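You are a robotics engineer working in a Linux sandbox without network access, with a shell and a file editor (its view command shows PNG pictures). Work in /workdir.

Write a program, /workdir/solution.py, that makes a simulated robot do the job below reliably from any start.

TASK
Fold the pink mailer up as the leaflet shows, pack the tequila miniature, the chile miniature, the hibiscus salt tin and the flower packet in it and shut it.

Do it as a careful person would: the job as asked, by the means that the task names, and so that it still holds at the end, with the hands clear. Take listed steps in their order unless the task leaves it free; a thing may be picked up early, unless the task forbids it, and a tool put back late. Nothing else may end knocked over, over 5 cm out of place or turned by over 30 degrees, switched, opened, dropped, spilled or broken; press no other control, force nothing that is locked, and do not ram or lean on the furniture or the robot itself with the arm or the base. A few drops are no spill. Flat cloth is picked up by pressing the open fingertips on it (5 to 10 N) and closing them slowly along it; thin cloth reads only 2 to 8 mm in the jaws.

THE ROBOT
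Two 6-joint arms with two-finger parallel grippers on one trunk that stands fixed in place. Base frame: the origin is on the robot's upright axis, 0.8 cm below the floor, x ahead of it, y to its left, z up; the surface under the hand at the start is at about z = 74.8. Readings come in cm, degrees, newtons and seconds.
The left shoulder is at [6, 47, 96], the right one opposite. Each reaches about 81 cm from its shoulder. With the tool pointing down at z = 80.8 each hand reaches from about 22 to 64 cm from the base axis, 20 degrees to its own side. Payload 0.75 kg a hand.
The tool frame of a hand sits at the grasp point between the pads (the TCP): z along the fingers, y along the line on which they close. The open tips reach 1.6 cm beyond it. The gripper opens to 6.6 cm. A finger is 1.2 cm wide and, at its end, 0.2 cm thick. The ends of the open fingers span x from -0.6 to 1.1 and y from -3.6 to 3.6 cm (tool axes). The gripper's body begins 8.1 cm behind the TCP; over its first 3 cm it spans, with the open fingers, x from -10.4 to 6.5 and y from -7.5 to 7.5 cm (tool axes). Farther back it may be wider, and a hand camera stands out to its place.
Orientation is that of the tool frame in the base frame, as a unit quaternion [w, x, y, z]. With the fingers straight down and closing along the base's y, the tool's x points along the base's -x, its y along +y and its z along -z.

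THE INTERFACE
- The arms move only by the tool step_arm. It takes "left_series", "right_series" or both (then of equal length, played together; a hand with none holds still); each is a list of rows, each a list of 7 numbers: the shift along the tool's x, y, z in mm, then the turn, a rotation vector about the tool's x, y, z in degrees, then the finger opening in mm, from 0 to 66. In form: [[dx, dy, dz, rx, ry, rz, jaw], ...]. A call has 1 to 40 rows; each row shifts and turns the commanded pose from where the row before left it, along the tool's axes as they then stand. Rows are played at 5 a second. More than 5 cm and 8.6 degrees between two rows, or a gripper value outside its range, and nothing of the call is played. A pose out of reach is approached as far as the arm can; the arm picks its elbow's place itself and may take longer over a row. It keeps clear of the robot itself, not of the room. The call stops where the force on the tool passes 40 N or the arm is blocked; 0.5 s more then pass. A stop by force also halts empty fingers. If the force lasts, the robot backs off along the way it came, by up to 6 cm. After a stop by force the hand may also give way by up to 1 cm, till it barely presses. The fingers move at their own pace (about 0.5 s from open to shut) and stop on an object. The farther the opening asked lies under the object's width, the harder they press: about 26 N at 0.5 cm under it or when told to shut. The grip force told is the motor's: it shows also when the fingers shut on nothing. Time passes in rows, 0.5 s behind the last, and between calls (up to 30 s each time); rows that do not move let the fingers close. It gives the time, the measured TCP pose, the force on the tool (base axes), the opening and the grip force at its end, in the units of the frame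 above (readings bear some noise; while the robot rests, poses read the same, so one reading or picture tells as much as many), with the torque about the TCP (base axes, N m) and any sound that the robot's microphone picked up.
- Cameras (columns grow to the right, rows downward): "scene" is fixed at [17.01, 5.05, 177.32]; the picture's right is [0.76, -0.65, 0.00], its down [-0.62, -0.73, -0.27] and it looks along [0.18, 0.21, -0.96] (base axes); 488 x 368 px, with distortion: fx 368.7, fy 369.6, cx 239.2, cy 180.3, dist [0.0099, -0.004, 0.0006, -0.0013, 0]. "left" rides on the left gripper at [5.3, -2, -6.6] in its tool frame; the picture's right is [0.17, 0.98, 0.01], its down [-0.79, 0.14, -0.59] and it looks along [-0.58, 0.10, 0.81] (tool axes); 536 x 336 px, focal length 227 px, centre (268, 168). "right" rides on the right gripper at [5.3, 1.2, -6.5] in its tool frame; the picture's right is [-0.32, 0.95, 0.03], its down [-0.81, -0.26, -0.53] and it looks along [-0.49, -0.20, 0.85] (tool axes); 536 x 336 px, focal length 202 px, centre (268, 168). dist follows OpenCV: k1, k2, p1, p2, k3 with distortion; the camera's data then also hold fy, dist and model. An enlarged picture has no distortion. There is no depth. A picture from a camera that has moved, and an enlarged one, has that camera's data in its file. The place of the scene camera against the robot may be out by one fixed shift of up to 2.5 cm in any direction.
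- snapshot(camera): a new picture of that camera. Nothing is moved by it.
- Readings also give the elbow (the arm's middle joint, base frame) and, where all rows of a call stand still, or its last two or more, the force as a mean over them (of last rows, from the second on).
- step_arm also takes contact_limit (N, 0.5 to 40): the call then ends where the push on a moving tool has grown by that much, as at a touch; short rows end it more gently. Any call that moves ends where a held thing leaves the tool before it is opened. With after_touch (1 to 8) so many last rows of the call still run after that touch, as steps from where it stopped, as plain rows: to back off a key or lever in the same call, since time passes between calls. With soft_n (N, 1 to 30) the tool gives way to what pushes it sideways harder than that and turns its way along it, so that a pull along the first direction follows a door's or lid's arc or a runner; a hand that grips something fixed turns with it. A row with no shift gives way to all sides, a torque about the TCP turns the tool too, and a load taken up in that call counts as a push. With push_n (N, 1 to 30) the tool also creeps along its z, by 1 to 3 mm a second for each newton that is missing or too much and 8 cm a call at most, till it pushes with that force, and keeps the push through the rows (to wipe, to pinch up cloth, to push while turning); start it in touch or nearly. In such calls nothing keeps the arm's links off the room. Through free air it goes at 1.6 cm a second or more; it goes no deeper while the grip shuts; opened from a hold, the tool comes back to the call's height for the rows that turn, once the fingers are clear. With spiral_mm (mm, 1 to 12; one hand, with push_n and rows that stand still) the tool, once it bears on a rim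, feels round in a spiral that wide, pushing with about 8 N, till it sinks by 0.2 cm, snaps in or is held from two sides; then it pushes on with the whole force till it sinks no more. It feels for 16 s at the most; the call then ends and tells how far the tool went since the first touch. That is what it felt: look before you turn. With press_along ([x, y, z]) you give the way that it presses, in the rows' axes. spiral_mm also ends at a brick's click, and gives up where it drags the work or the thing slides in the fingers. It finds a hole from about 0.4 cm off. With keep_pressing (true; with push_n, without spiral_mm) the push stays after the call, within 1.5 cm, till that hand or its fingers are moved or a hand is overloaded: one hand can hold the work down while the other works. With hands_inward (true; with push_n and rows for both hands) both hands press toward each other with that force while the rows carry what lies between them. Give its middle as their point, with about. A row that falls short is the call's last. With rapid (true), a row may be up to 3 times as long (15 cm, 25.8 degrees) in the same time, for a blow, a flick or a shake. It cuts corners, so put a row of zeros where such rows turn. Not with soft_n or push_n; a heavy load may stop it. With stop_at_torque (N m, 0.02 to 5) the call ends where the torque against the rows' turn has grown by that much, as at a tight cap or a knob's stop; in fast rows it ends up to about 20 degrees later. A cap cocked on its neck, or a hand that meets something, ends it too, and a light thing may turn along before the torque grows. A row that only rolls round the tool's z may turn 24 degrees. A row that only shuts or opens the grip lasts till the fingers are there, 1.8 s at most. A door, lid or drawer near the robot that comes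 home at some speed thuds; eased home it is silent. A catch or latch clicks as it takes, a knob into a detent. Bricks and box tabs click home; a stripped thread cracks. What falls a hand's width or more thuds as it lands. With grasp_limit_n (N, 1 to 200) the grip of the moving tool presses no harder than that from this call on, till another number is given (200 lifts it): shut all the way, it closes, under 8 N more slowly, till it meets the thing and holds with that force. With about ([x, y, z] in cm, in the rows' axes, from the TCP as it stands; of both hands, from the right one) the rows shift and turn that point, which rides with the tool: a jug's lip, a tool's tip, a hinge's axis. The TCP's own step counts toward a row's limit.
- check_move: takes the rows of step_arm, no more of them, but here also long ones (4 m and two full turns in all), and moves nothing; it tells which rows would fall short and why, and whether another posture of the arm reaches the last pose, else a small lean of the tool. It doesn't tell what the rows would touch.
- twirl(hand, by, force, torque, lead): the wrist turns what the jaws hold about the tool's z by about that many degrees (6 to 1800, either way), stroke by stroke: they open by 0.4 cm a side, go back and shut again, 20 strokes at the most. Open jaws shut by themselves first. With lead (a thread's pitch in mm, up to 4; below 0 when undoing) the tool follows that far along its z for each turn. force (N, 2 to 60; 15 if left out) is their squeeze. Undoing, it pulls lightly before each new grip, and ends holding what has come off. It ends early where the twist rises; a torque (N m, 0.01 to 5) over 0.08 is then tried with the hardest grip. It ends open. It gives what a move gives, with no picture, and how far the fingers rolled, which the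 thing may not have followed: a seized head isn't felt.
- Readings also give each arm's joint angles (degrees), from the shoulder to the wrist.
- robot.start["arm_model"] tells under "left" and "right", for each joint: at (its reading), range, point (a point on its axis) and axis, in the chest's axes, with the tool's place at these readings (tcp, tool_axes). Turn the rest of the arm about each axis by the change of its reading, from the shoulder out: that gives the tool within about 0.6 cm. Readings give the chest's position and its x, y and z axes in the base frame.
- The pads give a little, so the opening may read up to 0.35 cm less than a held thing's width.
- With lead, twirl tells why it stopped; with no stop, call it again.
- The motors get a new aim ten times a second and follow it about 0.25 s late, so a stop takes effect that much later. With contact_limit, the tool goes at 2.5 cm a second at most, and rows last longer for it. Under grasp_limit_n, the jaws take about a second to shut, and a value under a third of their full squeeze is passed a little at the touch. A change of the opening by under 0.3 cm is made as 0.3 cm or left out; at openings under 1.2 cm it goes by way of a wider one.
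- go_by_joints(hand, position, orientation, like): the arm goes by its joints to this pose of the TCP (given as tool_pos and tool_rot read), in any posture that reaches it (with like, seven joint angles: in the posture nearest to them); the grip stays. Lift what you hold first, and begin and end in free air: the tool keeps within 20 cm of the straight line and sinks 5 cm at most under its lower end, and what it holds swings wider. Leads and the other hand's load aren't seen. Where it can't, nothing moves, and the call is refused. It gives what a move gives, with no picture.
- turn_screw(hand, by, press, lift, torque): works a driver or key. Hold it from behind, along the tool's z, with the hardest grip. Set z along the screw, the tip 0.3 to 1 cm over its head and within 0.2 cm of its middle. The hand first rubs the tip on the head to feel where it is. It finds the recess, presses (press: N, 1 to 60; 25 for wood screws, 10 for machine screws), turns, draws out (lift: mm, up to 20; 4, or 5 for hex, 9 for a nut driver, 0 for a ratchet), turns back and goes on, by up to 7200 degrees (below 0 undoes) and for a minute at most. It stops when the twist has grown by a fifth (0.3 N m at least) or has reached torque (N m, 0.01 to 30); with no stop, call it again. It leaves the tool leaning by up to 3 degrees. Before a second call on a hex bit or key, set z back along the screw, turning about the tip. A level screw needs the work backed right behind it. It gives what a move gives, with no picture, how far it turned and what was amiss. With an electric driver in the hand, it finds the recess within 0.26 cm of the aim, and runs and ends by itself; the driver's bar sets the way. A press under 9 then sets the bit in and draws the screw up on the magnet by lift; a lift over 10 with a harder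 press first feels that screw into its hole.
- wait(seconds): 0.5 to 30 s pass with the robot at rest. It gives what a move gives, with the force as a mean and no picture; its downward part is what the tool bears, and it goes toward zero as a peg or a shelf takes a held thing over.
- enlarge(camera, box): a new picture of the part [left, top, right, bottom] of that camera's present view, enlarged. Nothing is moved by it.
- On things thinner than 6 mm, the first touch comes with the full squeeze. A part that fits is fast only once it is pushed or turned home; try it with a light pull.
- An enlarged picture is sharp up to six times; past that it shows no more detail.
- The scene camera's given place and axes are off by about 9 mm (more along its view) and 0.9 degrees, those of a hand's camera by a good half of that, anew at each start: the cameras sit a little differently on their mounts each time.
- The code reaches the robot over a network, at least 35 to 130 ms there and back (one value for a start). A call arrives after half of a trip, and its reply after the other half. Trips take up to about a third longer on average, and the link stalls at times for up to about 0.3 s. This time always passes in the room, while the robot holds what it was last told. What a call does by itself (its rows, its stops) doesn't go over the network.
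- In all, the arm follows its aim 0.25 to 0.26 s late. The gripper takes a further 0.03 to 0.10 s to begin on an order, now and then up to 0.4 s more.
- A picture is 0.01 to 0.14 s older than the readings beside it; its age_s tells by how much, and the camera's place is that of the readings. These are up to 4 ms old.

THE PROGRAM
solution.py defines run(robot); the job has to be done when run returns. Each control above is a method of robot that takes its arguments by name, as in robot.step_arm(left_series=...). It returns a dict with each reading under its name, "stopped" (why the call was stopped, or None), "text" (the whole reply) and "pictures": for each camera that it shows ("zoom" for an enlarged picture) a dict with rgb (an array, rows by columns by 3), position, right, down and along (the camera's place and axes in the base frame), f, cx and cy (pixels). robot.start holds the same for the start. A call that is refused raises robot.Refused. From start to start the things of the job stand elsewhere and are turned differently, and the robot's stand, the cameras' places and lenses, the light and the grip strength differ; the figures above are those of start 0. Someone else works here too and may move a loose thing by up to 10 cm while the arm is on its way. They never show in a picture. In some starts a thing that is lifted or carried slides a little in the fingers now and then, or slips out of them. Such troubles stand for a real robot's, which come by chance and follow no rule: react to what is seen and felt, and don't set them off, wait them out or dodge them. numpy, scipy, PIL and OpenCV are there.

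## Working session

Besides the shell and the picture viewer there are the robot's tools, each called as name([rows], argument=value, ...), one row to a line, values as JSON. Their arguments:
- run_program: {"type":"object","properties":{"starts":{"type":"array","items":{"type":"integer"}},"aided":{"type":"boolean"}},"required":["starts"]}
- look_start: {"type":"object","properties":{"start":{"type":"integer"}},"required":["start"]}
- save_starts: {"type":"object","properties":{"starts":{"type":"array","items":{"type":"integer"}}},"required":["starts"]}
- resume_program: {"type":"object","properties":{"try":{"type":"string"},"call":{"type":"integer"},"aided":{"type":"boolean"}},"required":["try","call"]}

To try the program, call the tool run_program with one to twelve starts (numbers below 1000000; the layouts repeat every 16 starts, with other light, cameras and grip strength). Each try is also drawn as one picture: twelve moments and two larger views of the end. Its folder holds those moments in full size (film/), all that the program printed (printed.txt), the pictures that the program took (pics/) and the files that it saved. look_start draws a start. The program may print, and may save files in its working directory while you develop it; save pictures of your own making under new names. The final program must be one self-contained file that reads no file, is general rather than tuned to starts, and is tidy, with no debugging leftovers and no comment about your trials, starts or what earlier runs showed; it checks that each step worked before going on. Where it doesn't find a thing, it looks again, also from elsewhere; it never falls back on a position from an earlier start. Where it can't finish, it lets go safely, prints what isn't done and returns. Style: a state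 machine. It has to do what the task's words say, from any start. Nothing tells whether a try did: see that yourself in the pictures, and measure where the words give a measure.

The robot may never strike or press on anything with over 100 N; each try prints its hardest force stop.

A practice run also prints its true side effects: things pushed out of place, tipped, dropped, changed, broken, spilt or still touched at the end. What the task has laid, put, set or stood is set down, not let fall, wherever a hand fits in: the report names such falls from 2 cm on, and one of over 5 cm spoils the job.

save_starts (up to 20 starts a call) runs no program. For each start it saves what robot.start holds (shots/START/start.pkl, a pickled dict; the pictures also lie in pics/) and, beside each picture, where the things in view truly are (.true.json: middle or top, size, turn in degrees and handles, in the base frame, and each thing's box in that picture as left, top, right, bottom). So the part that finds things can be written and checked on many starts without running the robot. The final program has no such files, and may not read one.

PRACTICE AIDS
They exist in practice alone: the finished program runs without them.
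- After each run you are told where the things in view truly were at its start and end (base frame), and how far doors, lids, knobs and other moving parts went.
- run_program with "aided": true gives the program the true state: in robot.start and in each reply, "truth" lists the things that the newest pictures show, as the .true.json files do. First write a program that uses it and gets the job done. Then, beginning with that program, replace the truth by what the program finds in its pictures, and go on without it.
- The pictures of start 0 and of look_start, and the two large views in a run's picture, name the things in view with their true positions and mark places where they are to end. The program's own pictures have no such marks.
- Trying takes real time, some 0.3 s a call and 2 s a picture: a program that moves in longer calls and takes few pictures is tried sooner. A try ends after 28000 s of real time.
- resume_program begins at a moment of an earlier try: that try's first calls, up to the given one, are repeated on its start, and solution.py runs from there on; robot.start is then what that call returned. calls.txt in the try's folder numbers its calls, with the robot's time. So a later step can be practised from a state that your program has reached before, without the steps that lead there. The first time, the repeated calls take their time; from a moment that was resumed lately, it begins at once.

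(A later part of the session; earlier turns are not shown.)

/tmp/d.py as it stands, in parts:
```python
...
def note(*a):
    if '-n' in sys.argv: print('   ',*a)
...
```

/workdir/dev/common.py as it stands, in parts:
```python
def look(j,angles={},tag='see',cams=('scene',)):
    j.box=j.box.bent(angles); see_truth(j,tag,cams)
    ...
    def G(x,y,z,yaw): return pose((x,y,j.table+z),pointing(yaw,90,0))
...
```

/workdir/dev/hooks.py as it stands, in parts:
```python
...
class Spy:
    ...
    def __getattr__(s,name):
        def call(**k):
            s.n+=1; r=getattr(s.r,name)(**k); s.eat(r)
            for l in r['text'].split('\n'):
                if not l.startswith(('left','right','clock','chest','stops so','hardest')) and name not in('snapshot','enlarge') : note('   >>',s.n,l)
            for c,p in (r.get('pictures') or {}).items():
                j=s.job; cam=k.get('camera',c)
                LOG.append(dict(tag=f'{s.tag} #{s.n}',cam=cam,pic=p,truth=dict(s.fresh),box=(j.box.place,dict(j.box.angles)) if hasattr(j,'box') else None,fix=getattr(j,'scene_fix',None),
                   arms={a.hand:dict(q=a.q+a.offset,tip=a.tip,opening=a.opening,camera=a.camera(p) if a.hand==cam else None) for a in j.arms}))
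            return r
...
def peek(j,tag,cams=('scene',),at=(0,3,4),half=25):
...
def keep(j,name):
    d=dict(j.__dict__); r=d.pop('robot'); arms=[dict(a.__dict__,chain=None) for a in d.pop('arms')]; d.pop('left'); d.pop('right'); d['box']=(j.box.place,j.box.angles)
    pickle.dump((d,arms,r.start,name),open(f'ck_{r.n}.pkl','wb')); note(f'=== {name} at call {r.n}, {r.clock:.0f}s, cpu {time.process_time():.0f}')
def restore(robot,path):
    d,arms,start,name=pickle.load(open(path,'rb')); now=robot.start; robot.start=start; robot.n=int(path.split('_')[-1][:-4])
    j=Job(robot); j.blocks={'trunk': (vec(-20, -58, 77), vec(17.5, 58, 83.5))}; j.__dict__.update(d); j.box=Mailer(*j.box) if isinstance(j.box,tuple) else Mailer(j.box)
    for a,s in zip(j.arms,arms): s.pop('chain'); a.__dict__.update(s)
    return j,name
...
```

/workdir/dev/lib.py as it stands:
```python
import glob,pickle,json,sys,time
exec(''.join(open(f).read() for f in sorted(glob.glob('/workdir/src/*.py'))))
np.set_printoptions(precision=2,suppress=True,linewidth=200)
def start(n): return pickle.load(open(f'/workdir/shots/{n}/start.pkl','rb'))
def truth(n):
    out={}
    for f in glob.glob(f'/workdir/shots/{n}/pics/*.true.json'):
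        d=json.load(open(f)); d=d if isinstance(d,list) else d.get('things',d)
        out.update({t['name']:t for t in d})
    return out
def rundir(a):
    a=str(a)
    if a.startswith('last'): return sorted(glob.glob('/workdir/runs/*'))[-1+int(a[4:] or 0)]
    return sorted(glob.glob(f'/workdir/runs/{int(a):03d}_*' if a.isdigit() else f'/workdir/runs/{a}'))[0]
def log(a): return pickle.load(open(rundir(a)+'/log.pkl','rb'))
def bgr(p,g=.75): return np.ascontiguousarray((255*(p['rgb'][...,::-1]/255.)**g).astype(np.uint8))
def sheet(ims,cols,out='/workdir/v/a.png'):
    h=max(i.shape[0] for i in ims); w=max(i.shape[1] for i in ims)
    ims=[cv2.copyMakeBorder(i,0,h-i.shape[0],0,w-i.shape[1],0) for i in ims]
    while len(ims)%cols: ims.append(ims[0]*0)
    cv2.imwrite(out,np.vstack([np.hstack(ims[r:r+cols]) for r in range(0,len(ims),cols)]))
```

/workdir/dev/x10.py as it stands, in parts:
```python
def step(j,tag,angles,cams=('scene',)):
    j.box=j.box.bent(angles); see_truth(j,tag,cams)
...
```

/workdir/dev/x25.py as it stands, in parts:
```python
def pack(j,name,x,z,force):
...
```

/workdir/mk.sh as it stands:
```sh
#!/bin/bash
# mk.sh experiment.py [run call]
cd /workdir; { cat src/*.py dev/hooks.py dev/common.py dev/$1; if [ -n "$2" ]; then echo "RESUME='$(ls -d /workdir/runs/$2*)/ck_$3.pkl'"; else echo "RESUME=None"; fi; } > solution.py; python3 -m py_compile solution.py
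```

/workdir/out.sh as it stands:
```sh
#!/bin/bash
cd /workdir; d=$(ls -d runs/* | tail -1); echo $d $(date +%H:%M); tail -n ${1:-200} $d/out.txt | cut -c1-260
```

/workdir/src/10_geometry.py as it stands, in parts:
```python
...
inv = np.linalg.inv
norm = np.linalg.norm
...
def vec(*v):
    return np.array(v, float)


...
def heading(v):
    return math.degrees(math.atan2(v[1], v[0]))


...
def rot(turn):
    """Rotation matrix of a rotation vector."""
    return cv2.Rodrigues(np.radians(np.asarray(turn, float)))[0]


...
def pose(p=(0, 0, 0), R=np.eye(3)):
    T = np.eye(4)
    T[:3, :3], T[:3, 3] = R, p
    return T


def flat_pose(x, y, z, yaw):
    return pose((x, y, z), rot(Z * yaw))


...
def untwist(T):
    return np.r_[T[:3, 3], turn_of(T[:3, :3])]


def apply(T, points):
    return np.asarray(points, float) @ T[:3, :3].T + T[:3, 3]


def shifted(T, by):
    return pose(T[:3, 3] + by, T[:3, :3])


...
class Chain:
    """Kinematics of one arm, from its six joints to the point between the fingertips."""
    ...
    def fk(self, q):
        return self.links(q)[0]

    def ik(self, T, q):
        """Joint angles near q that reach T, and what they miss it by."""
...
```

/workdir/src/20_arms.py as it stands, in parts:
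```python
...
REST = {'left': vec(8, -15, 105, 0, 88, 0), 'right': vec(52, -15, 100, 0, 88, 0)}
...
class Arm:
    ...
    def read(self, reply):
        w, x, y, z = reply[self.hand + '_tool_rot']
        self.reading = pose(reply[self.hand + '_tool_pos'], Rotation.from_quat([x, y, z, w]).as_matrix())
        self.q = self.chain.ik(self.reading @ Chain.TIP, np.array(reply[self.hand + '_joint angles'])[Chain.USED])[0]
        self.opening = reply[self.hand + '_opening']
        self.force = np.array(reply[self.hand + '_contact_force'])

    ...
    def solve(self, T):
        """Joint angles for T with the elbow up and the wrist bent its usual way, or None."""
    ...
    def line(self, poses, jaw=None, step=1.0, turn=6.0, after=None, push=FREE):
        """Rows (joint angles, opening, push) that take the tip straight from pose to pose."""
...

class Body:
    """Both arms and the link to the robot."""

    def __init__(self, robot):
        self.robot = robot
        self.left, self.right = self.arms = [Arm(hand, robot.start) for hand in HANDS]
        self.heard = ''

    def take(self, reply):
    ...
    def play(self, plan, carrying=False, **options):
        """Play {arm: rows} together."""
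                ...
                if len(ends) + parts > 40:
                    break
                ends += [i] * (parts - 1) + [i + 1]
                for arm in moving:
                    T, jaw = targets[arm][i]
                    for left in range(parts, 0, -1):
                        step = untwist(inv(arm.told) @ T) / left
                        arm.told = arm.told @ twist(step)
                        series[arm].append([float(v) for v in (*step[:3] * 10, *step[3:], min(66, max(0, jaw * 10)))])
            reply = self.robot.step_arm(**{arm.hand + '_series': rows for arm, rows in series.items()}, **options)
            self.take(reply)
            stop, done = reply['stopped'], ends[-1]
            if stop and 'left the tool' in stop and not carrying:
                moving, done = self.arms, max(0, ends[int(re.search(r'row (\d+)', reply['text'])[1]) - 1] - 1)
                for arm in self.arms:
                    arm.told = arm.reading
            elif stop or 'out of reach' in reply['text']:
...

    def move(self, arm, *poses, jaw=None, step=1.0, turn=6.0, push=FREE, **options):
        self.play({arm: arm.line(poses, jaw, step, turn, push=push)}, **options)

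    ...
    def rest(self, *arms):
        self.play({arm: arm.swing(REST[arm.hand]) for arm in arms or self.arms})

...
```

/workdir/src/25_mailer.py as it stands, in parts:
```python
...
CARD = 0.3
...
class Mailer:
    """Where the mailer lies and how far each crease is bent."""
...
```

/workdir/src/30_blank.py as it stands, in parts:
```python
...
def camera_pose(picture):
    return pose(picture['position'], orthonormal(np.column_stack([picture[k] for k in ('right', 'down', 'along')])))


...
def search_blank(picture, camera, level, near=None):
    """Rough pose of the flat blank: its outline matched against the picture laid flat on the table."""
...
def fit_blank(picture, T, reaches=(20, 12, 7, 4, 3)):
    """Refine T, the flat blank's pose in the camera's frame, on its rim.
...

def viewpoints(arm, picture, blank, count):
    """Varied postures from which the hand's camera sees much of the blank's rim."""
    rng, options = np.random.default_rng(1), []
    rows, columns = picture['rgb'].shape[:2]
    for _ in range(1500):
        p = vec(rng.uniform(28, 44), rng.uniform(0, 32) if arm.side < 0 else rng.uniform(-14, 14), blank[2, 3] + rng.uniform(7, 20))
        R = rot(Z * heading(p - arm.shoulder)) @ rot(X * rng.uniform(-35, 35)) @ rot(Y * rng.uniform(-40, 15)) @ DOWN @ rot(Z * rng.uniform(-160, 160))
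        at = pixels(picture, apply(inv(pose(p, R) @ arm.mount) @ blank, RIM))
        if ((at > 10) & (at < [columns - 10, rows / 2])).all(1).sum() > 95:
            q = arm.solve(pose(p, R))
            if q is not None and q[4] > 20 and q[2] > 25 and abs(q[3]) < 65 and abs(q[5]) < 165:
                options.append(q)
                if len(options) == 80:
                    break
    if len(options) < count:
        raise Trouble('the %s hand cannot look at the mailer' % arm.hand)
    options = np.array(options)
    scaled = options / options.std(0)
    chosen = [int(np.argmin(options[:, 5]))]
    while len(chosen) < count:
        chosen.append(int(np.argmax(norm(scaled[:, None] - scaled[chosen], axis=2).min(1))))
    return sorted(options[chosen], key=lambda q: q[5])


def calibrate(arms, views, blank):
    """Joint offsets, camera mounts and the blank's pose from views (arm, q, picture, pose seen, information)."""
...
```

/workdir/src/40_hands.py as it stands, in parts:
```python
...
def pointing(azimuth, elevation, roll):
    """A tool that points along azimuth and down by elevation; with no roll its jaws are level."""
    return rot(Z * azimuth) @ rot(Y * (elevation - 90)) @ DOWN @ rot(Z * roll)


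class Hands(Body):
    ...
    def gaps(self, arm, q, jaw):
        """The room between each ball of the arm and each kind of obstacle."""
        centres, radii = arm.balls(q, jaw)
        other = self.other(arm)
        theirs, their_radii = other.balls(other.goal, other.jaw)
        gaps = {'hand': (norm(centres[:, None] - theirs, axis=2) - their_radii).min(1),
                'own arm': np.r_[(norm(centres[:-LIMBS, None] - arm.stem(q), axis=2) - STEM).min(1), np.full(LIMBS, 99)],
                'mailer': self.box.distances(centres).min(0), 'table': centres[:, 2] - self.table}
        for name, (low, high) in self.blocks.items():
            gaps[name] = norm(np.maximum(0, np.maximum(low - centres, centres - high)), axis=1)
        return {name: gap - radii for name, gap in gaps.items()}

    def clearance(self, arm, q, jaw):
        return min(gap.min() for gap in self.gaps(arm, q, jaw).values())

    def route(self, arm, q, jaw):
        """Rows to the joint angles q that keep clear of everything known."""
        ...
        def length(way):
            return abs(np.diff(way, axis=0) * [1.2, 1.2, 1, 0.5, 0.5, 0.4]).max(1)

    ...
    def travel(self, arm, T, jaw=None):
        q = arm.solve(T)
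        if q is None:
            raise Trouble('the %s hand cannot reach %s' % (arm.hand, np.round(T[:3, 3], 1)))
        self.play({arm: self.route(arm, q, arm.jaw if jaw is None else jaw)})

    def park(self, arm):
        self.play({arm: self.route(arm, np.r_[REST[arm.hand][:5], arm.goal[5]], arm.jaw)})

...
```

View /workdir/v/a.png

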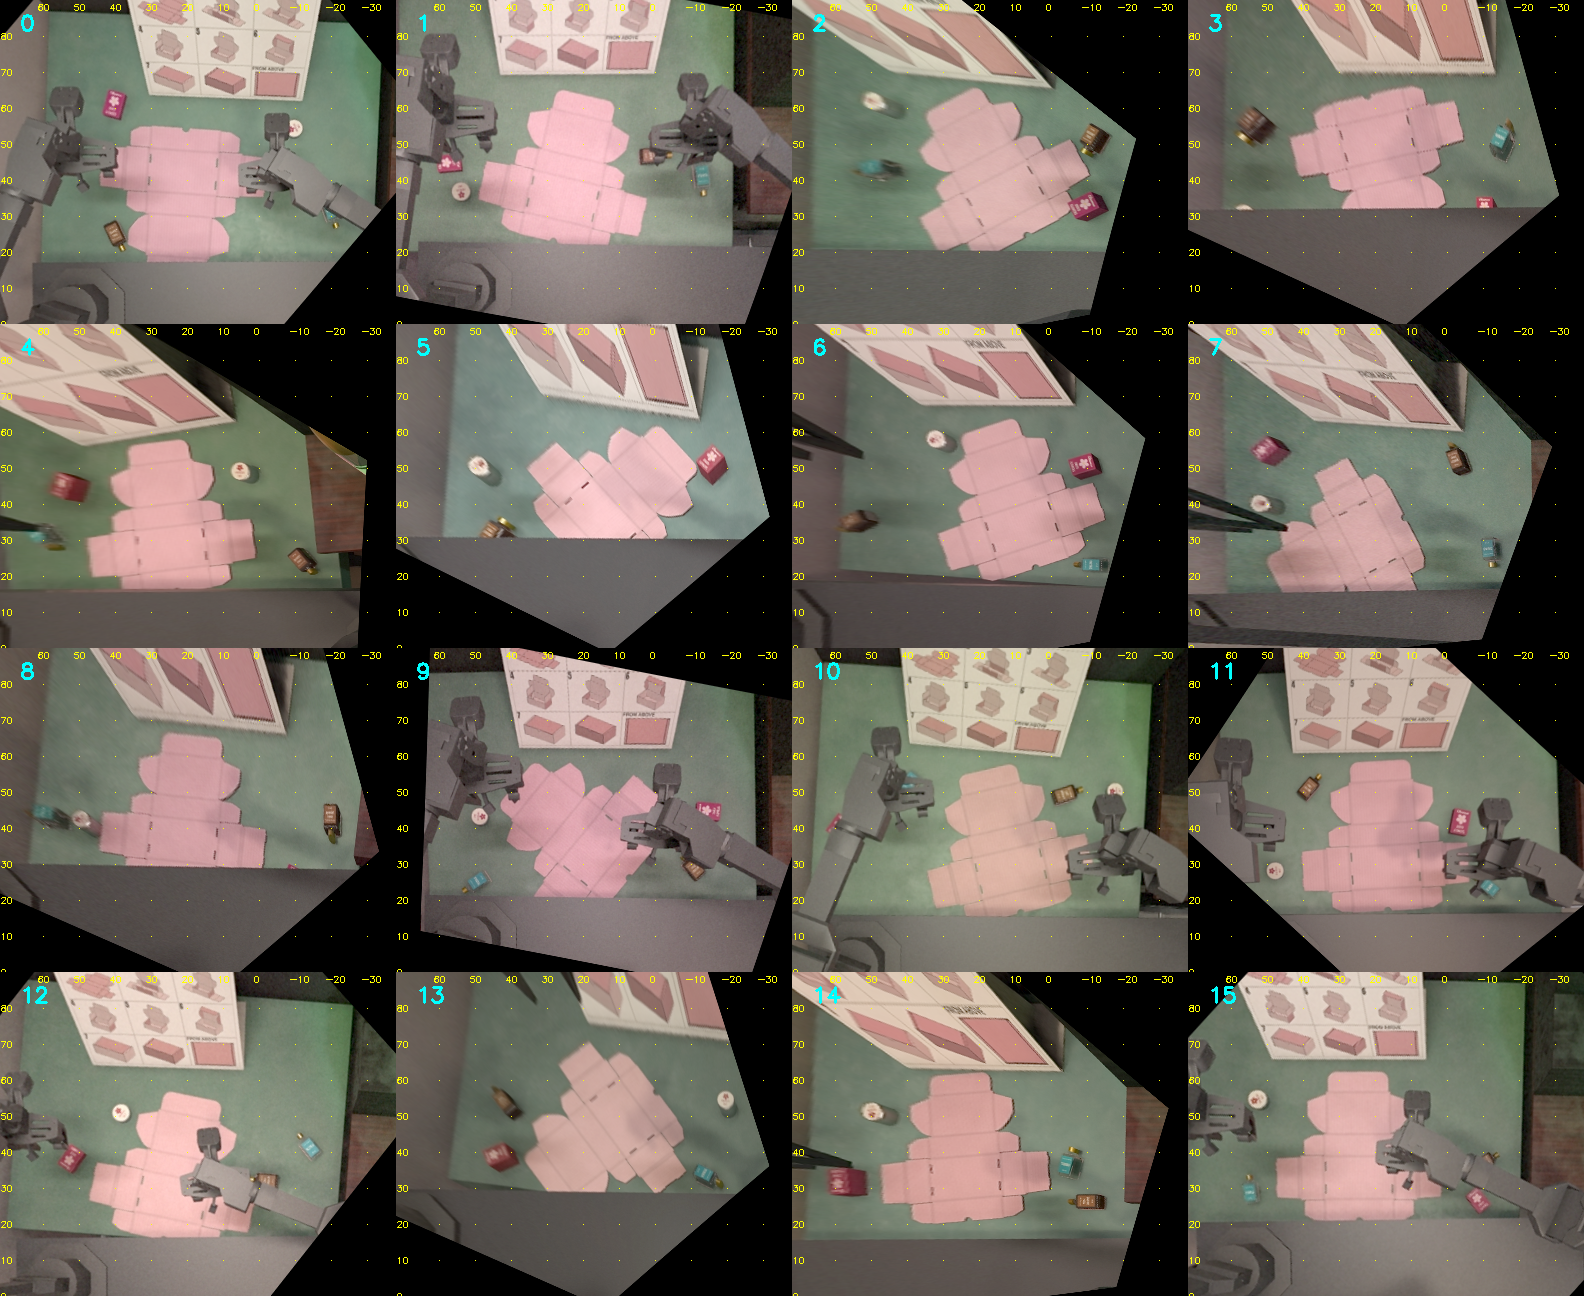

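```bash
cd /workdir && python3 - <<'E'
exec(open('/workdir/dev/lib.py').read())
for n in range(16):
    T=truth(n)
    print(n,*[f"{a[:3]}({t['centre'][0]:.0f},{t['centre'][1]:.0f},{t['yaw']:.0f})" for a,t in sorted(T.items()) if a.startswith(('teq','chile','hib','flower'))])
for a,t in truth(9).items():
    if 'inside' in a or not a.startswith('pink'): print(t)
print(sorted(int(p.split('/')[-1]) for p in glob.glob('/workdir/shots/*')))
E
grep -h -m2 -A3 "check_move" runs/05*/calls.txt | cut -c1-300 | head -8; grep -h "short" runs/05*/out.txt | sort | uniq | head -4 | cut -c1-400
```

```text
0 chi(25,41,115) flo(61,42,-106) hib(54,-7,24) teq(31,-17,110)
1 chi(43,-1,-175) flo(40,55,7) hib(32,52,100) teq(37,-14,98)
2 chi(48,-14,60) flo(30,-12,-153) hib(56,40,-11) teq(39,42,13)
3 chi(53,49,49) flo(30,-12,-89) hib(28,49,166) teq(49,-17,-115)
4 chi(24,-16,130) flo(45,47,-113) hib(48,-0,-90) teq(32,54,127)
5 chi(30,41,-125) flo(49,-15,-135) hib(46,45,-153) teq(23,-16,-89)
6 chi(34,53,29) flo(50,-9,-162) hib(56,30,24) teq(23,-11,0)
7 chi(55,-4,-71) flo(58,48,40) hib(42,49,180) teq(28,-13,95)
8 chi(40,-21,90) flo(24,-11,65) hib(39,45,4) teq(41,56,-6)
9 chi(28,-10,-47) flo(43,-14,-4) hib(40,49,177) teq(22,50,34)
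10 chi(52,-7,-161) flo(42,56,-126) hib(52,-20,7) teq(53,37,51)
11 chi(52,39,-131) flo(42,-1,-102) hib(29,49,3) teq(25,-8,-39)
12 chi(34,-3,-6) flo(40,50,56) hib(53,36,-37) teq(44,-15,-51)
13 chi(51,45,-52) flo(36,46,24) hib(51,-16,-93) teq(31,-12,154)
14 chi(28,-14,0) flo(33,50,95) hib(52,41,97) teq(38,-10,-103)
15 chi(34,-13,-150) flo(23,-11,-52) hib(51,48,25) teq(27,51,-84)
{'name': 'tequila miniature', 'centre': [22.1, 50.1, 75.2], 'size': [3.9, 8.1, 1.9], 'yaw': 34.0, 'tilt': 0, 'foot_top_z': [74.2, 76.1]}
{'name': 'pink mailer inside', 'top': [32.1, 17.1, 74.5], 'size': [15.2, 9.1], 'yaw': -39.0}
{'name': 'chile miniature', 'centre': [27.6, -9.7, 75.2], 'size': [3.9, 8.1, 1.9], 'yaw': -47.0, 'tilt': 0, 'foot_top_z': [74.2, 76.1]}
{'name': 'hibiscus salt tin', 'centre': [40.2, 48.9, 75.1], 'size': [4.7, 4.7, 1.7], 'yaw': 177.0, 'tilt': 0, 'foot_top_z': [74.2, 75.9], 'box': [324, 81, 358, 115]}
{'name': 'flower packet', 'centre': [42.7, -13.9, 75.2], 'size': [4.6, 6.6, 1.9], 'yaw': -4.0, 'tilt': 0, 'foot_top_z': [74.2, 76.1]}
[0, 1, 2, 3, 4, 5, 6, 7, 8, 9, 10, 11, 12, 13, 14, 15]
378 604.4 s check_move
379 604.5 s check_move
380 604.6 s check_move
381 604.6 s check_move
382 604.7 s check_move
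123.66 100 180 left hand would fall short: row 2, 3, 4, 5, 6, 7, 8 (row 2: the arm would meet the robot's body; short by 2.1 cm and 0.0 degrees; no clear posture reaches the last pose from here; it does with the tool turned by [-14.0, 26.0, -6.0] degrees about the base axes)
123.66 110 180 left hand would fall short: row 2, 3, 4, 5, 6, 7, 8 (row 2: the arm would meet the robot's body; short by 3.4 cm and 1.0 degrees; no clear posture reaches the last pose from here; it does with the tool turned by [-13.0, 25.0, -11.0] degrees about the base axes)
123.66 90 180 left hand would fall short: row 2, 3, 4, 5, 6, 7, 8 (row 2: the arm would meet the robot's body; short by 0.4 cm and 0.0 degrees; no clear posture reaches the last pose from here; it does with the tool turned by [4.0, 14.0, 0.0] degrees about the base axes)
303.66 80 180 left hand would fall short: row 2, 3, 4, 5, 6, 7, 8 (row 2: the arm would meet the robot's body; short by 2.5 cm and 0.0 degrees; no clear posture reaches the last pose from here; it does with the tool turned by [-14.0, 26.0, -6.0] degrees about the base axes)
```

```bash
cd /workdir && mkdir -p old && cp -r src old/src1 && cp -r dev old/dev1 && python3 - <<'E'
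s=open('src/40_hands.py').read()
a=s.index("        for name, (low, high) in self.blocks.items():"); b=s.index("    def clearance")
s=s[:a]+'''        gaps['room'] = self.room.distances(centres)
        for item in self.items:
            if item.loose:
                gaps[item.name] = item.distances(centres)
        return {name: gap - radii for name, gap in gaps.items()}

'''+s[b:]
open('src/40_hands.py','w').write(s)

s=open('src/20_arms.py').read()
s=s.replace('''    def move(self, arm, *poses''','''    def allows(self, arm, *poses):
        """Whether the robot would take the tip straight through these poses."""
        ends = [arm.told] + [T @ inv(Chain.TIP) for T in poses]
        rows = [row(untwist(inv(a) @ b), arm.jaw) for a, b in zip(ends, ends[1:])]
        return 'fall short' not in self.robot.check_move(**{arm.hand + '_series': rows})['text']

    def move(self, arm, *poses''').replace("[T @ inv(Chain.TIP) for T in poses]","[arm.chain.fk(q - arm.offset) @ inv(Chain.TIP) for q, _, _ in arm.line(poses, step=3, turn=15)]")
s=s.replace("series[arm].append([float(v) for v in (*step[:3] * 10, *step[3:], min(66, max(0, jaw * 10)))])","series[arm].append(row(step, jaw))")
s=s.replace('''class Body:''','''def row(step, jaw):
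    return [float(v) for v in (*step[:3] * 10, *step[3:], min(66, max(0, jaw * 10)))]


class Body:''')
open('src/20_arms.py','w').write(s)
E
cat > src/32_room.py <<'E'


# ---------------------------------------------------------------- the room

class Room:
    """What stands about the table, as blocks with a low and a high corner."""

    TRUNK = [(-20, -58, 77), (17.5, 58, 83.5)]

    def __init__(self, blocks):
        self.low, self.high = np.array([self.TRUNK] + blocks, float).transpose(1, 0, 2)

    def distances(self, points):
        return norm(np.maximum(0, np.maximum(self.low - points[:, None], points[:, None] - self.high)), axis=2).min(1)


UNSEEN_ROOM = Room([[(57, -99, 0), (199, 99, 105)], [(-99, 58, 0), (199, 99, 199)], [(-99, -99, 0), (199, -21, 86)]])
E
cat > src/34_items.py <<'E'


# ---------------------------------------------------------------- the things to pack

class Item:
    """A thing to pack. Its frame lies on the table under its middle, with x along its length."""

    HEIGHT = 1.85

    def __init__(self, name, length, width, squeeze):
        self.name, self.length, self.width, self.squeeze = name, length, width, squeeze
        self.place, self.loose = None, False

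    def distances(self, points):
        local = abs(apply(inv(self.place), points)) - [self.length / 2, self.width / 2, self.HEIGHT]
        if self.length == self.width:
            local[:, 0], local[:, 1] = norm((points - self.place[:3, 3])[:, :2], axis=1) - self.width / 2, 0
        return norm(np.maximum(local, 0), axis=1)

    def grasps(self, leans):
        """Tip poses in its frame; the hand leans away from its camera."""
        turns = range(0, 360, 30 if self.length == self.width else 180)
        return [pose((0, 0, 0.5 + abs(cant) / 40), pointing(turn, 90 - lean, 180) @ rot(X * cant)) for lean, cant in leans for turn in turns]


def things():
    return [Item('tequila miniature', 8.3, 4.0, 12), Item('chile miniature', 8.3, 4.0, 12),
            Item('hibiscus salt tin', 4.85, 4.85, 8), Item('flower packet', 6.4, 4.4, 5)]
E
python3 - <<'E'
s=open('/workdir/src/30_blank.py').read()
s=s.replace("def viewpoints(arm, picture, blank, count):","def viewpoints(arm, picture, blank, count, clear):").replace("and abs(q[5]) < 165:","and abs(q[5]) < 165 and clear(q):")
open('/workdir/src/30_blank.py','w').write(s)
E
cat > src/50_job.py <<'E'


# ---------------------------------------------------------------- the job

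PACKING_LEANS = [(12, 0), (4, 0), (12, 6), (12, -6)]
ALL_LEANS = [(lean, cant) for cant in (0, 8, -8) for lean in (0, 12, -12, 22, -22, 32, -32)]


class Job(Hands):
    """The state machine: each state does one step, checks it and names the next."""

    def survey(self):
        """Find the blank and use it to calibrate both arms and all three cameras."""
        self.items, self.room = things(), UNSEEN_ROOM
        self.rest()
        scene = self.picture('scene')
        camera = camera_pose(scene)
        seen, agree, _ = fit_blank(scene, inv(camera) @ search_blank(scene, camera, 74.6))
        rough = camera @ seen
        blank = flat_pose(*rough[:2, 3], 74.6, heading(rough[:3, 0]))
        note('scene', agree, untwist(blank))
        views = []
        for arm in self.arms:
            lags = []
            self.box, self.table = Mailer(blank), blank[2, 3] - CARD
            for q in viewpoints(arm, self.robot.start['pictures'][arm.hand], blank, 9, lambda q: self.clearance(arm, q, 6.6) > 3):
                rows = self.route(arm, q, arm.jaw)
                before = rows[-3][0] if len(rows) > 2 else arm.goal
                self.play({arm: rows + rows[-1:]})
                lags.append((np.sign(q - before) * (abs(q - before) > 0.4), arm.goal - arm.offset + arm.bias + arm.lead * arm.play - arm.q))
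                picture = self.picture(arm.hand)
                camera = arm.camera(picture)
                fits = [fit_blank(picture, inv(camera) @ guess) for guess in (blank, search_blank(picture, camera, blank[2, 3], blank))]
                T, agree, info = max(fits, key=lambda fit: fit[1])
                if agree >= 60:
                    views.append((arm, arm.q, picture, T, info))
            for j in range(6):
                rows = np.array([(abs(way[j]), way[j], abs(way[j]) * lag[j]) for way, lag in lags] + [(1, 0, arm.bias[j]), (0, 2, 2 * arm.play[j])])
                arm.bias[j], play = np.linalg.lstsq(rows[:, :2], rows[:, 2], rcond=None)[0]
                arm.play[j] = max(0.1, play)
            self.park(arm)
            blank, worst = calibrate(self.arms, views, blank)
        note('cal', untwist(blank), worst.round(1))
        self.scene_fix = blank @ inv(rough)
        self.box, self.table = Mailer(blank), blank[2, 3] - CARD
        return 'next'

    def reaches(self, arm, G, jaw, rise):
        """How much room the hand has at G and on its way down to it; -9 out of reach."""
        q, room = arm.solve(shifted(G, rise * Z)), 3
        if q is None:
            return -9
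        for z in (rise, rise / 2, 0):
            q, miss = arm.chain.ik(shifted(G, z * Z), q)
            if miss > 0.05 or q[4] < 15 or q[2] < 20 or abs(q[5]) > 166:
                return -9
            gaps = self.gaps(arm, q, jaw)
            room = min(room, *(gap.min() * (1 if name in ('room', 'own arm', 'hand') else 4) for name, gap in gaps.items() if name != 'table'),
                       4 * gaps['table'][24:].min())
        return room

    def best_grasp(self, arm, item, leans, place=None):
        item.loose, place = False, item.place if place is None else place
        options = [(self.reaches(arm, place @ G, 6.6, 6) - 0.3 * i / len(leans), G) for i, lean in enumerate(leans) for G in item.grasps([lean])]
        item.loose = True
        return max(options, key=lambda option: option[0])
E
cat > dev/t4.py <<'E'
exec(open('/workdir/dev/lib.py').read())
class Rb: pass
for n in range(16):
    r=Rb(); r.start=start(n); j=Job(r); T=truth(n); m=T['pink mailer']
    j.table=m['centre'][2]-.15; j.box=Mailer(flat_pose(*m['centre'][:2],j.table+.3,m['yaw'])); j.items=things(); j.room=Room([[(-99, 63, 0), (199, 99, 199)], [(-99, -99, 0), (199, -26, 84)]])
    for a in j.arms: a.goal=REST[a.hand]
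    for it in j.items: t=T[it.name]; it.place=flat_pose(*t['centre'][:2],j.table,t['yaw']+90); it.loose=True
    out=[]; t0=time.time()
    for it in j.items:
        a=j.left if it.place[1,3]>15 else j.right
        s1,_=j.best_grasp(a,it,PACKING_LEANS); s2,G=j.best_grasp(a,it,ALL_LEANS)
        out.append(f'{it.name[:3]} {s1:.1f} {s2:.1f} ({np.degrees(np.arccos(-G[2,2])):.0f})')
    print(n,*out,round(time.time()-t0,1))
E
python3 dev/t4.py
```

```text
0 teq 2.9 2.9 (32) chi 2.5 2.9 (14) hib 3.0 3.0 (12) flo 2.9 3.0 (0) 5.3
1 teq 3.0 3.0 (0) chi 3.0 3.0 (0) hib 3.0 3.0 (0) flo 3.0 3.0 (12) 2.1
2 teq 3.0 3.0 (0) chi 3.0 3.0 (0) hib 3.0 3.0 (0) flo 3.0 3.0 (0) 2.0
3 teq 2.8 3.0 (22) chi 3.0 3.0 (0) hib 3.0 3.0 (0) flo 3.0 3.0 (0) 1.7
4 teq 2.9 2.9 (8) chi 2.8 3.0 (22) hib 3.0 3.0 (12) flo 3.0 3.0 (0) 5.4
5 teq 2.0 2.9 (23) chi 3.0 3.0 (0) hib 3.0 3.0 (0) flo 3.0 3.0 (0) 1.8
6 teq 0.6 0.9 (8) chi 3.0 3.0 (0) hib 3.0 3.0 (0) flo 2.9 2.9 (14) 2.4
7 teq 3.0 3.0 (0) chi -9.0 3.0 (22) hib 3.0 3.0 (0) flo 3.0 3.0 (0) 2.3
8 teq 2.4 3.0 (22) chi -0.1 0.2 (8) hib 2.9 3.0 (12) flo 3.0 3.0 (12) 1.6
9 teq -0.1 1.3 (33) chi 3.0 3.0 (0) hib 3.0 3.0 (0) flo 3.0 3.0 (0) 1.7
10 teq 3.0 3.0 (0) chi 3.0 3.0 (12) hib 2.2 2.9 (22) flo 2.2 2.9 (32) 2.8
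11 teq 2.8 3.0 (22) chi 3.0 3.0 (0) hib 3.0 3.0 (0) flo 3.0 3.0 (0) 2.1
12 teq 3.0 3.0 (0) chi 3.0 3.0 (0) hib 3.0 3.0 (0) flo 3.0 3.0 (0) 2.1
13 teq 3.0 3.0 (0) chi 3.0 3.0 (0) hib 3.0 3.0 (0) flo 3.0 3.0 (0) 2.7
14 teq 3.0 3.0 (0) chi 2.9 3.0 (0) hib 3.0 3.0 (0) flo 3.0 3.0 (0) 1.7
15 teq 3.0 3.0 (0) chi 3.0 3.0 (0) hib 3.0 3.0 (0) flo 1.3 2.8 (32) 1.7
```

```bash
cd /workdir && python3 - <<'E'
s=open('dev/hooks.py').read()
s=s.replace(" j.blocks={'trunk': (vec(-20, -58, 77), vec(17.5, 58, 83.5))};","")
s=s.replace("d['box']=(j.box.place,j.box.angles)\n","d['box']=(j.box.place,j.box.angles); d['items']=[i.__dict__ for i in j.items]; d['room']=j.room.__dict__\n")
s=s.replace("    for a,s in zip(j.arms,arms): s.pop","    j.room=Room([]); j.room.__dict__.update(d['room']); j.items=things()\n    for i,s in zip(j.items,d['items']): i.__dict__.update(s)\n    for a,s in zip(j.arms,arms): s.pop")
s=s.replace("name not in('snapshot','enlarge')","name not in('snapshot','enlarge','check_move')")
open('dev/hooks.py','w').write(s)
E
cat > dev/x26.py <<'E'
import json
def s_survey(j):
    j.survey(); keep(j,'over'); return 'over'
def s_over(j):
    j.robot.tag='full'; j.robot.enlarge(camera='scene',box=[0,0,488,368]); peek(j,'blank',at=(0,8,0),half=36); j.look()
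    for a in j.arms:
        for roll in (0,150):
            p=vec(38,36 if a.side<0 else -4,j.table+22)
            j.travel(a,pose(p,pointing(heading(p-a.shoulder),90-12*(roll>0)+10*(roll==0),roll*a.side))); j.robot.tag='over'; j.picture(a.hand)
        j.park(a)
    for it in j.items:
        t=j.robot.truth[it.name]; it.place=j.bridge@flat_pose(*t['centre'][:2],-CARD,t['yaw']+90); it.loose=True
    note('bridge',untwist(j.bridge))
    for it in j.items:
        a=j.left if it.place[1,3]>15 else j.right
        s,G=j.best_grasp(a,it,PACKING_LEANS)
        if s<.5: s,G=j.best_grasp(a,it,ALL_LEANS)
        G=it.place@G; j.robot.tag=it.name
        j.travel(a,shifted(G,10*Z)); j.picture(a.hand); j.move(a,shifted(G,6*Z)); j.picture(a.hand); note(it.name,s,j.allows(a,G))
    return 'end'
E
./mk.sh x26.py
```

```text
(no output)
```

run_program(starts=[3], aided=true)

```text
start 3: the program ran to its end; ended at 91 s after 48 calls; force stops 0; side effects: none; picture: runs/063_start3/film.png
truly, at the start (base frame, cm): pink mailer middle [50.9, 17.7, 73.8], turned 103.0 degrees; tequila miniature middle [49.1, -16.7, 74.5], turned -115.0 degrees; pink mailer inside top [50.5, 17.6, 73.9], turned 103.0 degrees; chile miniature middle [52.7, 48.9, 74.5], turned 49.0 degrees; hibiscus salt tin middle [28.5, 49.0, 74.6], turned 166.0 degrees; flower packet middle [29.7, -12.2, 74.5], turned -89.0 degrees; pink mailer right inner wall middle [46.7, 36.8, 73.8], turned to 0.0 degrees (shut 90.0, open 0.0); pink mailer right wall top middle [47.4, 33.6, 73.8], turned to 0.0 degrees (shut 90.0, open 0.0); pink mailer right outer wall middle [48.1, 30.3, 73.8], turned to -0.0 degrees (shut 90.0, open 0.0); pink mailer right back ear middle [39.7, 27.6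, 73.8], turned to 0.0 degrees (shut 90.0, open 0.0); pink mailer right front ear middle [56.9, 31.4, 73.8], turned to -0.0 degrees (shut 90.0, open 0.0); pink mailer right lid wing middle [31.1, 24.5, 73.8], turned to 0.0 degrees (shut 90.0, open 0.0); pink mailer left lid wing middle [35.9, 3.1, 73.8], turned to 0.0 degrees (shut 90.0, open 0.0); pink mailer tuck flap middle [25.4, 12.0, 73.8], turned to -0.0 degrees (shut 90.0, open 0.0); pink mailer lid middle [33.6, 13.8, 73.8], turned to -0.0 degrees (shut 90.0, open 0.0); pink mailer back wall middle [42.2, 15.7, 73.8], turned to -0.0 degrees (shut 90.0, open 0.0)
truly, at the end (base frame, cm): pink mailer middle [50.9, 17.7, 73.8], turned 103.0 degrees; tequila miniature middle [49.1, -16.7, 74.5], turned -115.0 degrees; pink mailer inside top [50.5, 17.6, 73.9], turned 103.0 degrees; chile miniature middle [52.7, 48.9, 74.5], turned 49.0 degrees; hibiscus salt tin middle [28.5, 49.0, 74.6], turned 166.0 degrees; flower packet middle [29.7, -12.2, 74.5], turned -89.0 degrees; pink mailer right inner wall middle [46.7, 36.8, 73.8], turned to 0.0 degrees (shut 90.0, open 0.0); pink mailer right back ear middle [39.7, 27.6, 73.8], turned to 0.0 degrees (shut 90.0, open 0.0); pink mailer right wall top middle [47.4, 33.6, 73.8], turned to 0.0 degrees (shut 90.0, open 0.0); pink mailer right lid wing middle [31.1, 24.5, 73.8], turned to 0.0 degrees (shut 90.0, open 0.0); pink mailer right outer wall middle [48.1, 30.3, 73.8], turned to -0.0 degrees (shut 90.0, open 0.0); pink mailer right front ear middle [56.9, 31.4, 73.8], turned to -0.0 degrees (shut 90.0, open 0.0); pink mailer back wall middle [42.2, 15.7, 73.8], turned to -0.0 degrees (shut 90.0, open 0.0); pink mailer lid middle [33.6, 13.8, 73.8], turned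 to -0.0 degrees (shut 90.0, open 0.0)
truly, parts that move: pink mailer right inner wall turns from 90 (shut) to 0 (open) degrees: 0 at the start, 0 to 0 on the way, 0 at the end; pink mailer right wall top turns from 90 (shut) to 0 (open) degrees: 0 at the start, 0 to 0 on the way, 0 at the end; pink mailer right outer wall turns from 90 (shut) to 0 (open) degrees: -0 at the start, -0 to -0 on the way, -0 at the end; pink mailer right back ear turns from 90 (shut) to 0 (open) degrees: 0 at the start, 0 to 0 on the way, 0 at the end; pink mailer right front ear turns from 90 (shut) to 0 (open) degrees: -0 at the start, -0 to -0 on the way, -0 at the end; pink mailer right lid wing turns from 90 (shut) to 0 (open) degrees: 0 at the start, 0 to 0 on the way, 0 at the end; pink mailer left lid wing turns from 90 (shut) to 0 (open) degrees: 0 at the start, 0 to 0 on the way, 0 at the end; pink mailer tuck flap turns from 90 (shut) to 0 (open) degrees: -0 at the start, -0 to -0 on the way, -0 at the end
```

```bash
cd /workdir && ./out.sh 30; ./sheet.py last 19: 4 400
```

```text
runs/063_start3 05:39
scene 199 [ 49.58  17.88  74.6    0.     0.   103.14]
cal [ 51.2   17.42  73.79   0.     0.   102.01] [0.7 2.4 1.3 1.4 1.5 0.6 1.8 1.5 1.7 1.1 1.4 1.3 3.  2.  1.4 2.  5.  2.6]
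=== over at call 40, 78s, cpu 5
=== over at call 40, 78s, cpu 5
[42 78s] blank: l [27.8 10.7 31.3] e[-0.2  0.2  0.2] r [-34.1  35.   34.3] e[-0.2  0.1  0.3] |  | [50.9, 17.7, 73.8] 103.0 0
[43 78s] see: l [27.8 10.7 31.3] e[-0.2  0.2  0.2] r [-34.1  35.   34.3] e[-0.2  0.1  0.3] |  | [50.9, 17.7, 73.8] 103.0 0
Traceback (most recent call last):
  File "solution.py", line 898, in run
    robot.job=j; experiment(j,name)
                 ~~~~~~~~~~^^^^^^^^
  File "solution.py", line 958, in experiment
    name=globals()['s_'+name](j); keep(j,name)
  File "solution.py", line 968, in s_over
    j.travel(a,pose(p,pointing(heading(p-a.shoulder),90-12*(roll>0)+10*(roll==0),roll*a.side))); j.robot.tag='over'; j.picture(a.hand)
    ~~~~~~~~^^^^^^^^^^^^^^^^^^^^^^^^^^^^^^^^^^^^^^^^^^^^^^^^^^^^^^^^^^^^^^^^^^^^^^^^^^^^^^^^^^^
  File "solution.py", line 693, in travel
    raise Trouble('the %s hand cannot reach %s' % (arm.hand, np.round(T[:3, 3], 1)))
<run_path>.Trouble: the right hand cannot reach [38.  -4.  95.5]

/workdir/runs/063_start3 24
```

View /workdir/v/a.png

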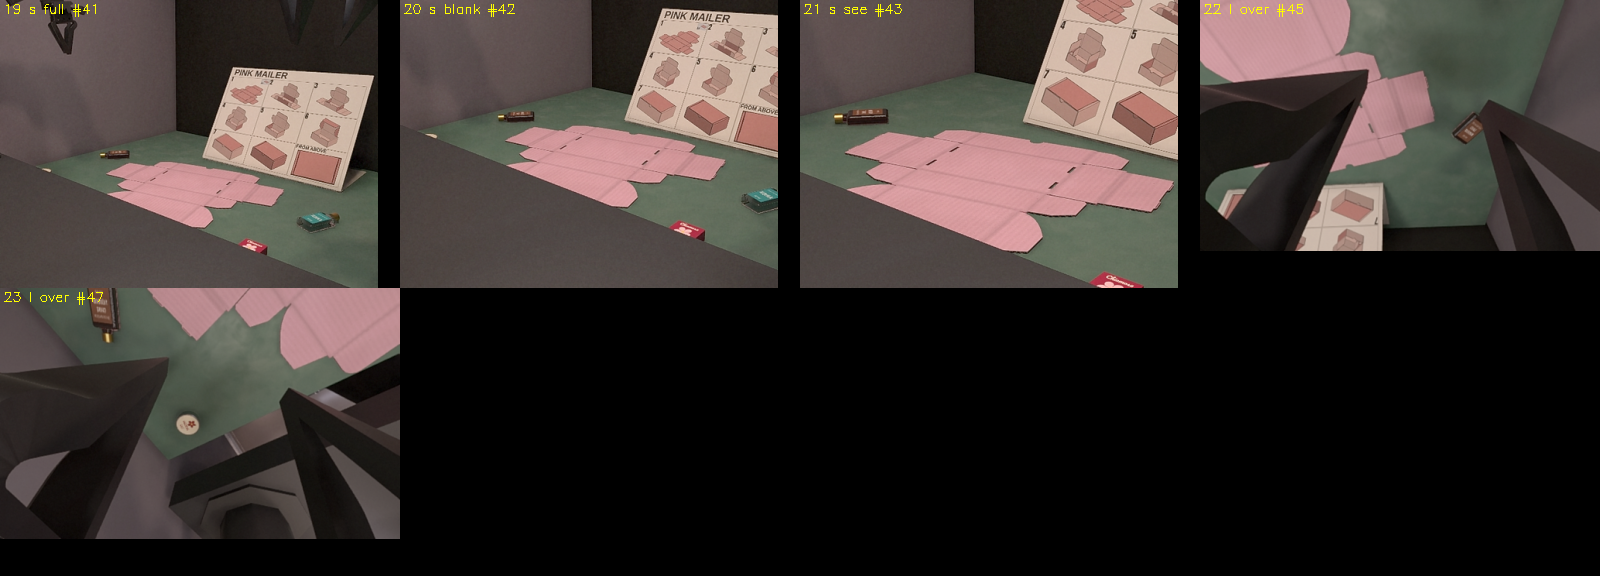

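```bash
cd /workdir && python3 - <<'E'
s=open('dev/x26.py').read()
a=s.index("        for roll in (0,150):"); b=s.index("        j.park(a)")
s=s[:a]+'''        for x,y,*att in OVERVIEWS[a.hand]:
            j.travel(a,pose((x,y,j.table+19),pointing(*att)),0); j.robot.tag='over'; j.picture(a.hand)
'''+s[b:]
s="OVERVIEWS={'left':[(34,40,0,90,0),(36,22,-20,80,0),(40,36,-15,75,-150)],'right':[(32,-12,0,90,0),(38,-2,30,75,20),(38,-12,45,70,-135)]}\n"+s.replace("j.survey(); keep(j,'over');","j.survey();").replace("shifted(G,10*Z));","shifted(G,10*Z),6.6);").replace("j.allows(a,G))","j.allows(a,G)); j.park(a)")
open('dev/x26.py','w').write(s)
E
./mk.sh x26.py; python3 - <<'E'
exec(open('/workdir/dev/lib.py').read()); exec(open('/workdir/dev/x26.py').readline())
class Rb: pass
r=Rb(); r.start=start(0); j=Job(r)
for a in j.arms:
    for x,y,*att in OVERVIEWS[a.hand]:
        T=pose((x,y,94),pointing(*att)); C=T@a.mount; print(a.solve(T),C[:3,3],C[:3,2])
E
```

```text
[ 13.91  -8.97 120.45   0.02  68.58  13.86] [ 29.    38.01 102.29] [ 0.58  0.1  -0.81]
[ 41.69   3.21 106.92  -4.2   60.68  23.4 ] [ 29.34  22.31 101.29] [ 0.71 -0.15 -0.69]
[ 18.23  -6.87 119.85  -1.04  52.01 153.72] [ 42.7   34.47 103.39] [-0.26  0.28 -0.92]
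[53.1  17.39 86.63  0.03 76.   53.05] [ 26.94 -10.87 102.16] [ 0.49 -0.2  -0.85]
[57.01 31.09 65.99 -7.17 69.66 48.68] [ 31.12  -2.75 100.75] [ 0.7  -0.01 -0.72]
[  48.31   11.12   98.49   -1.52   50.39 -130.97] [ 40.97 -15.22 102.62] [-0.28  0.41 -0.87]
```

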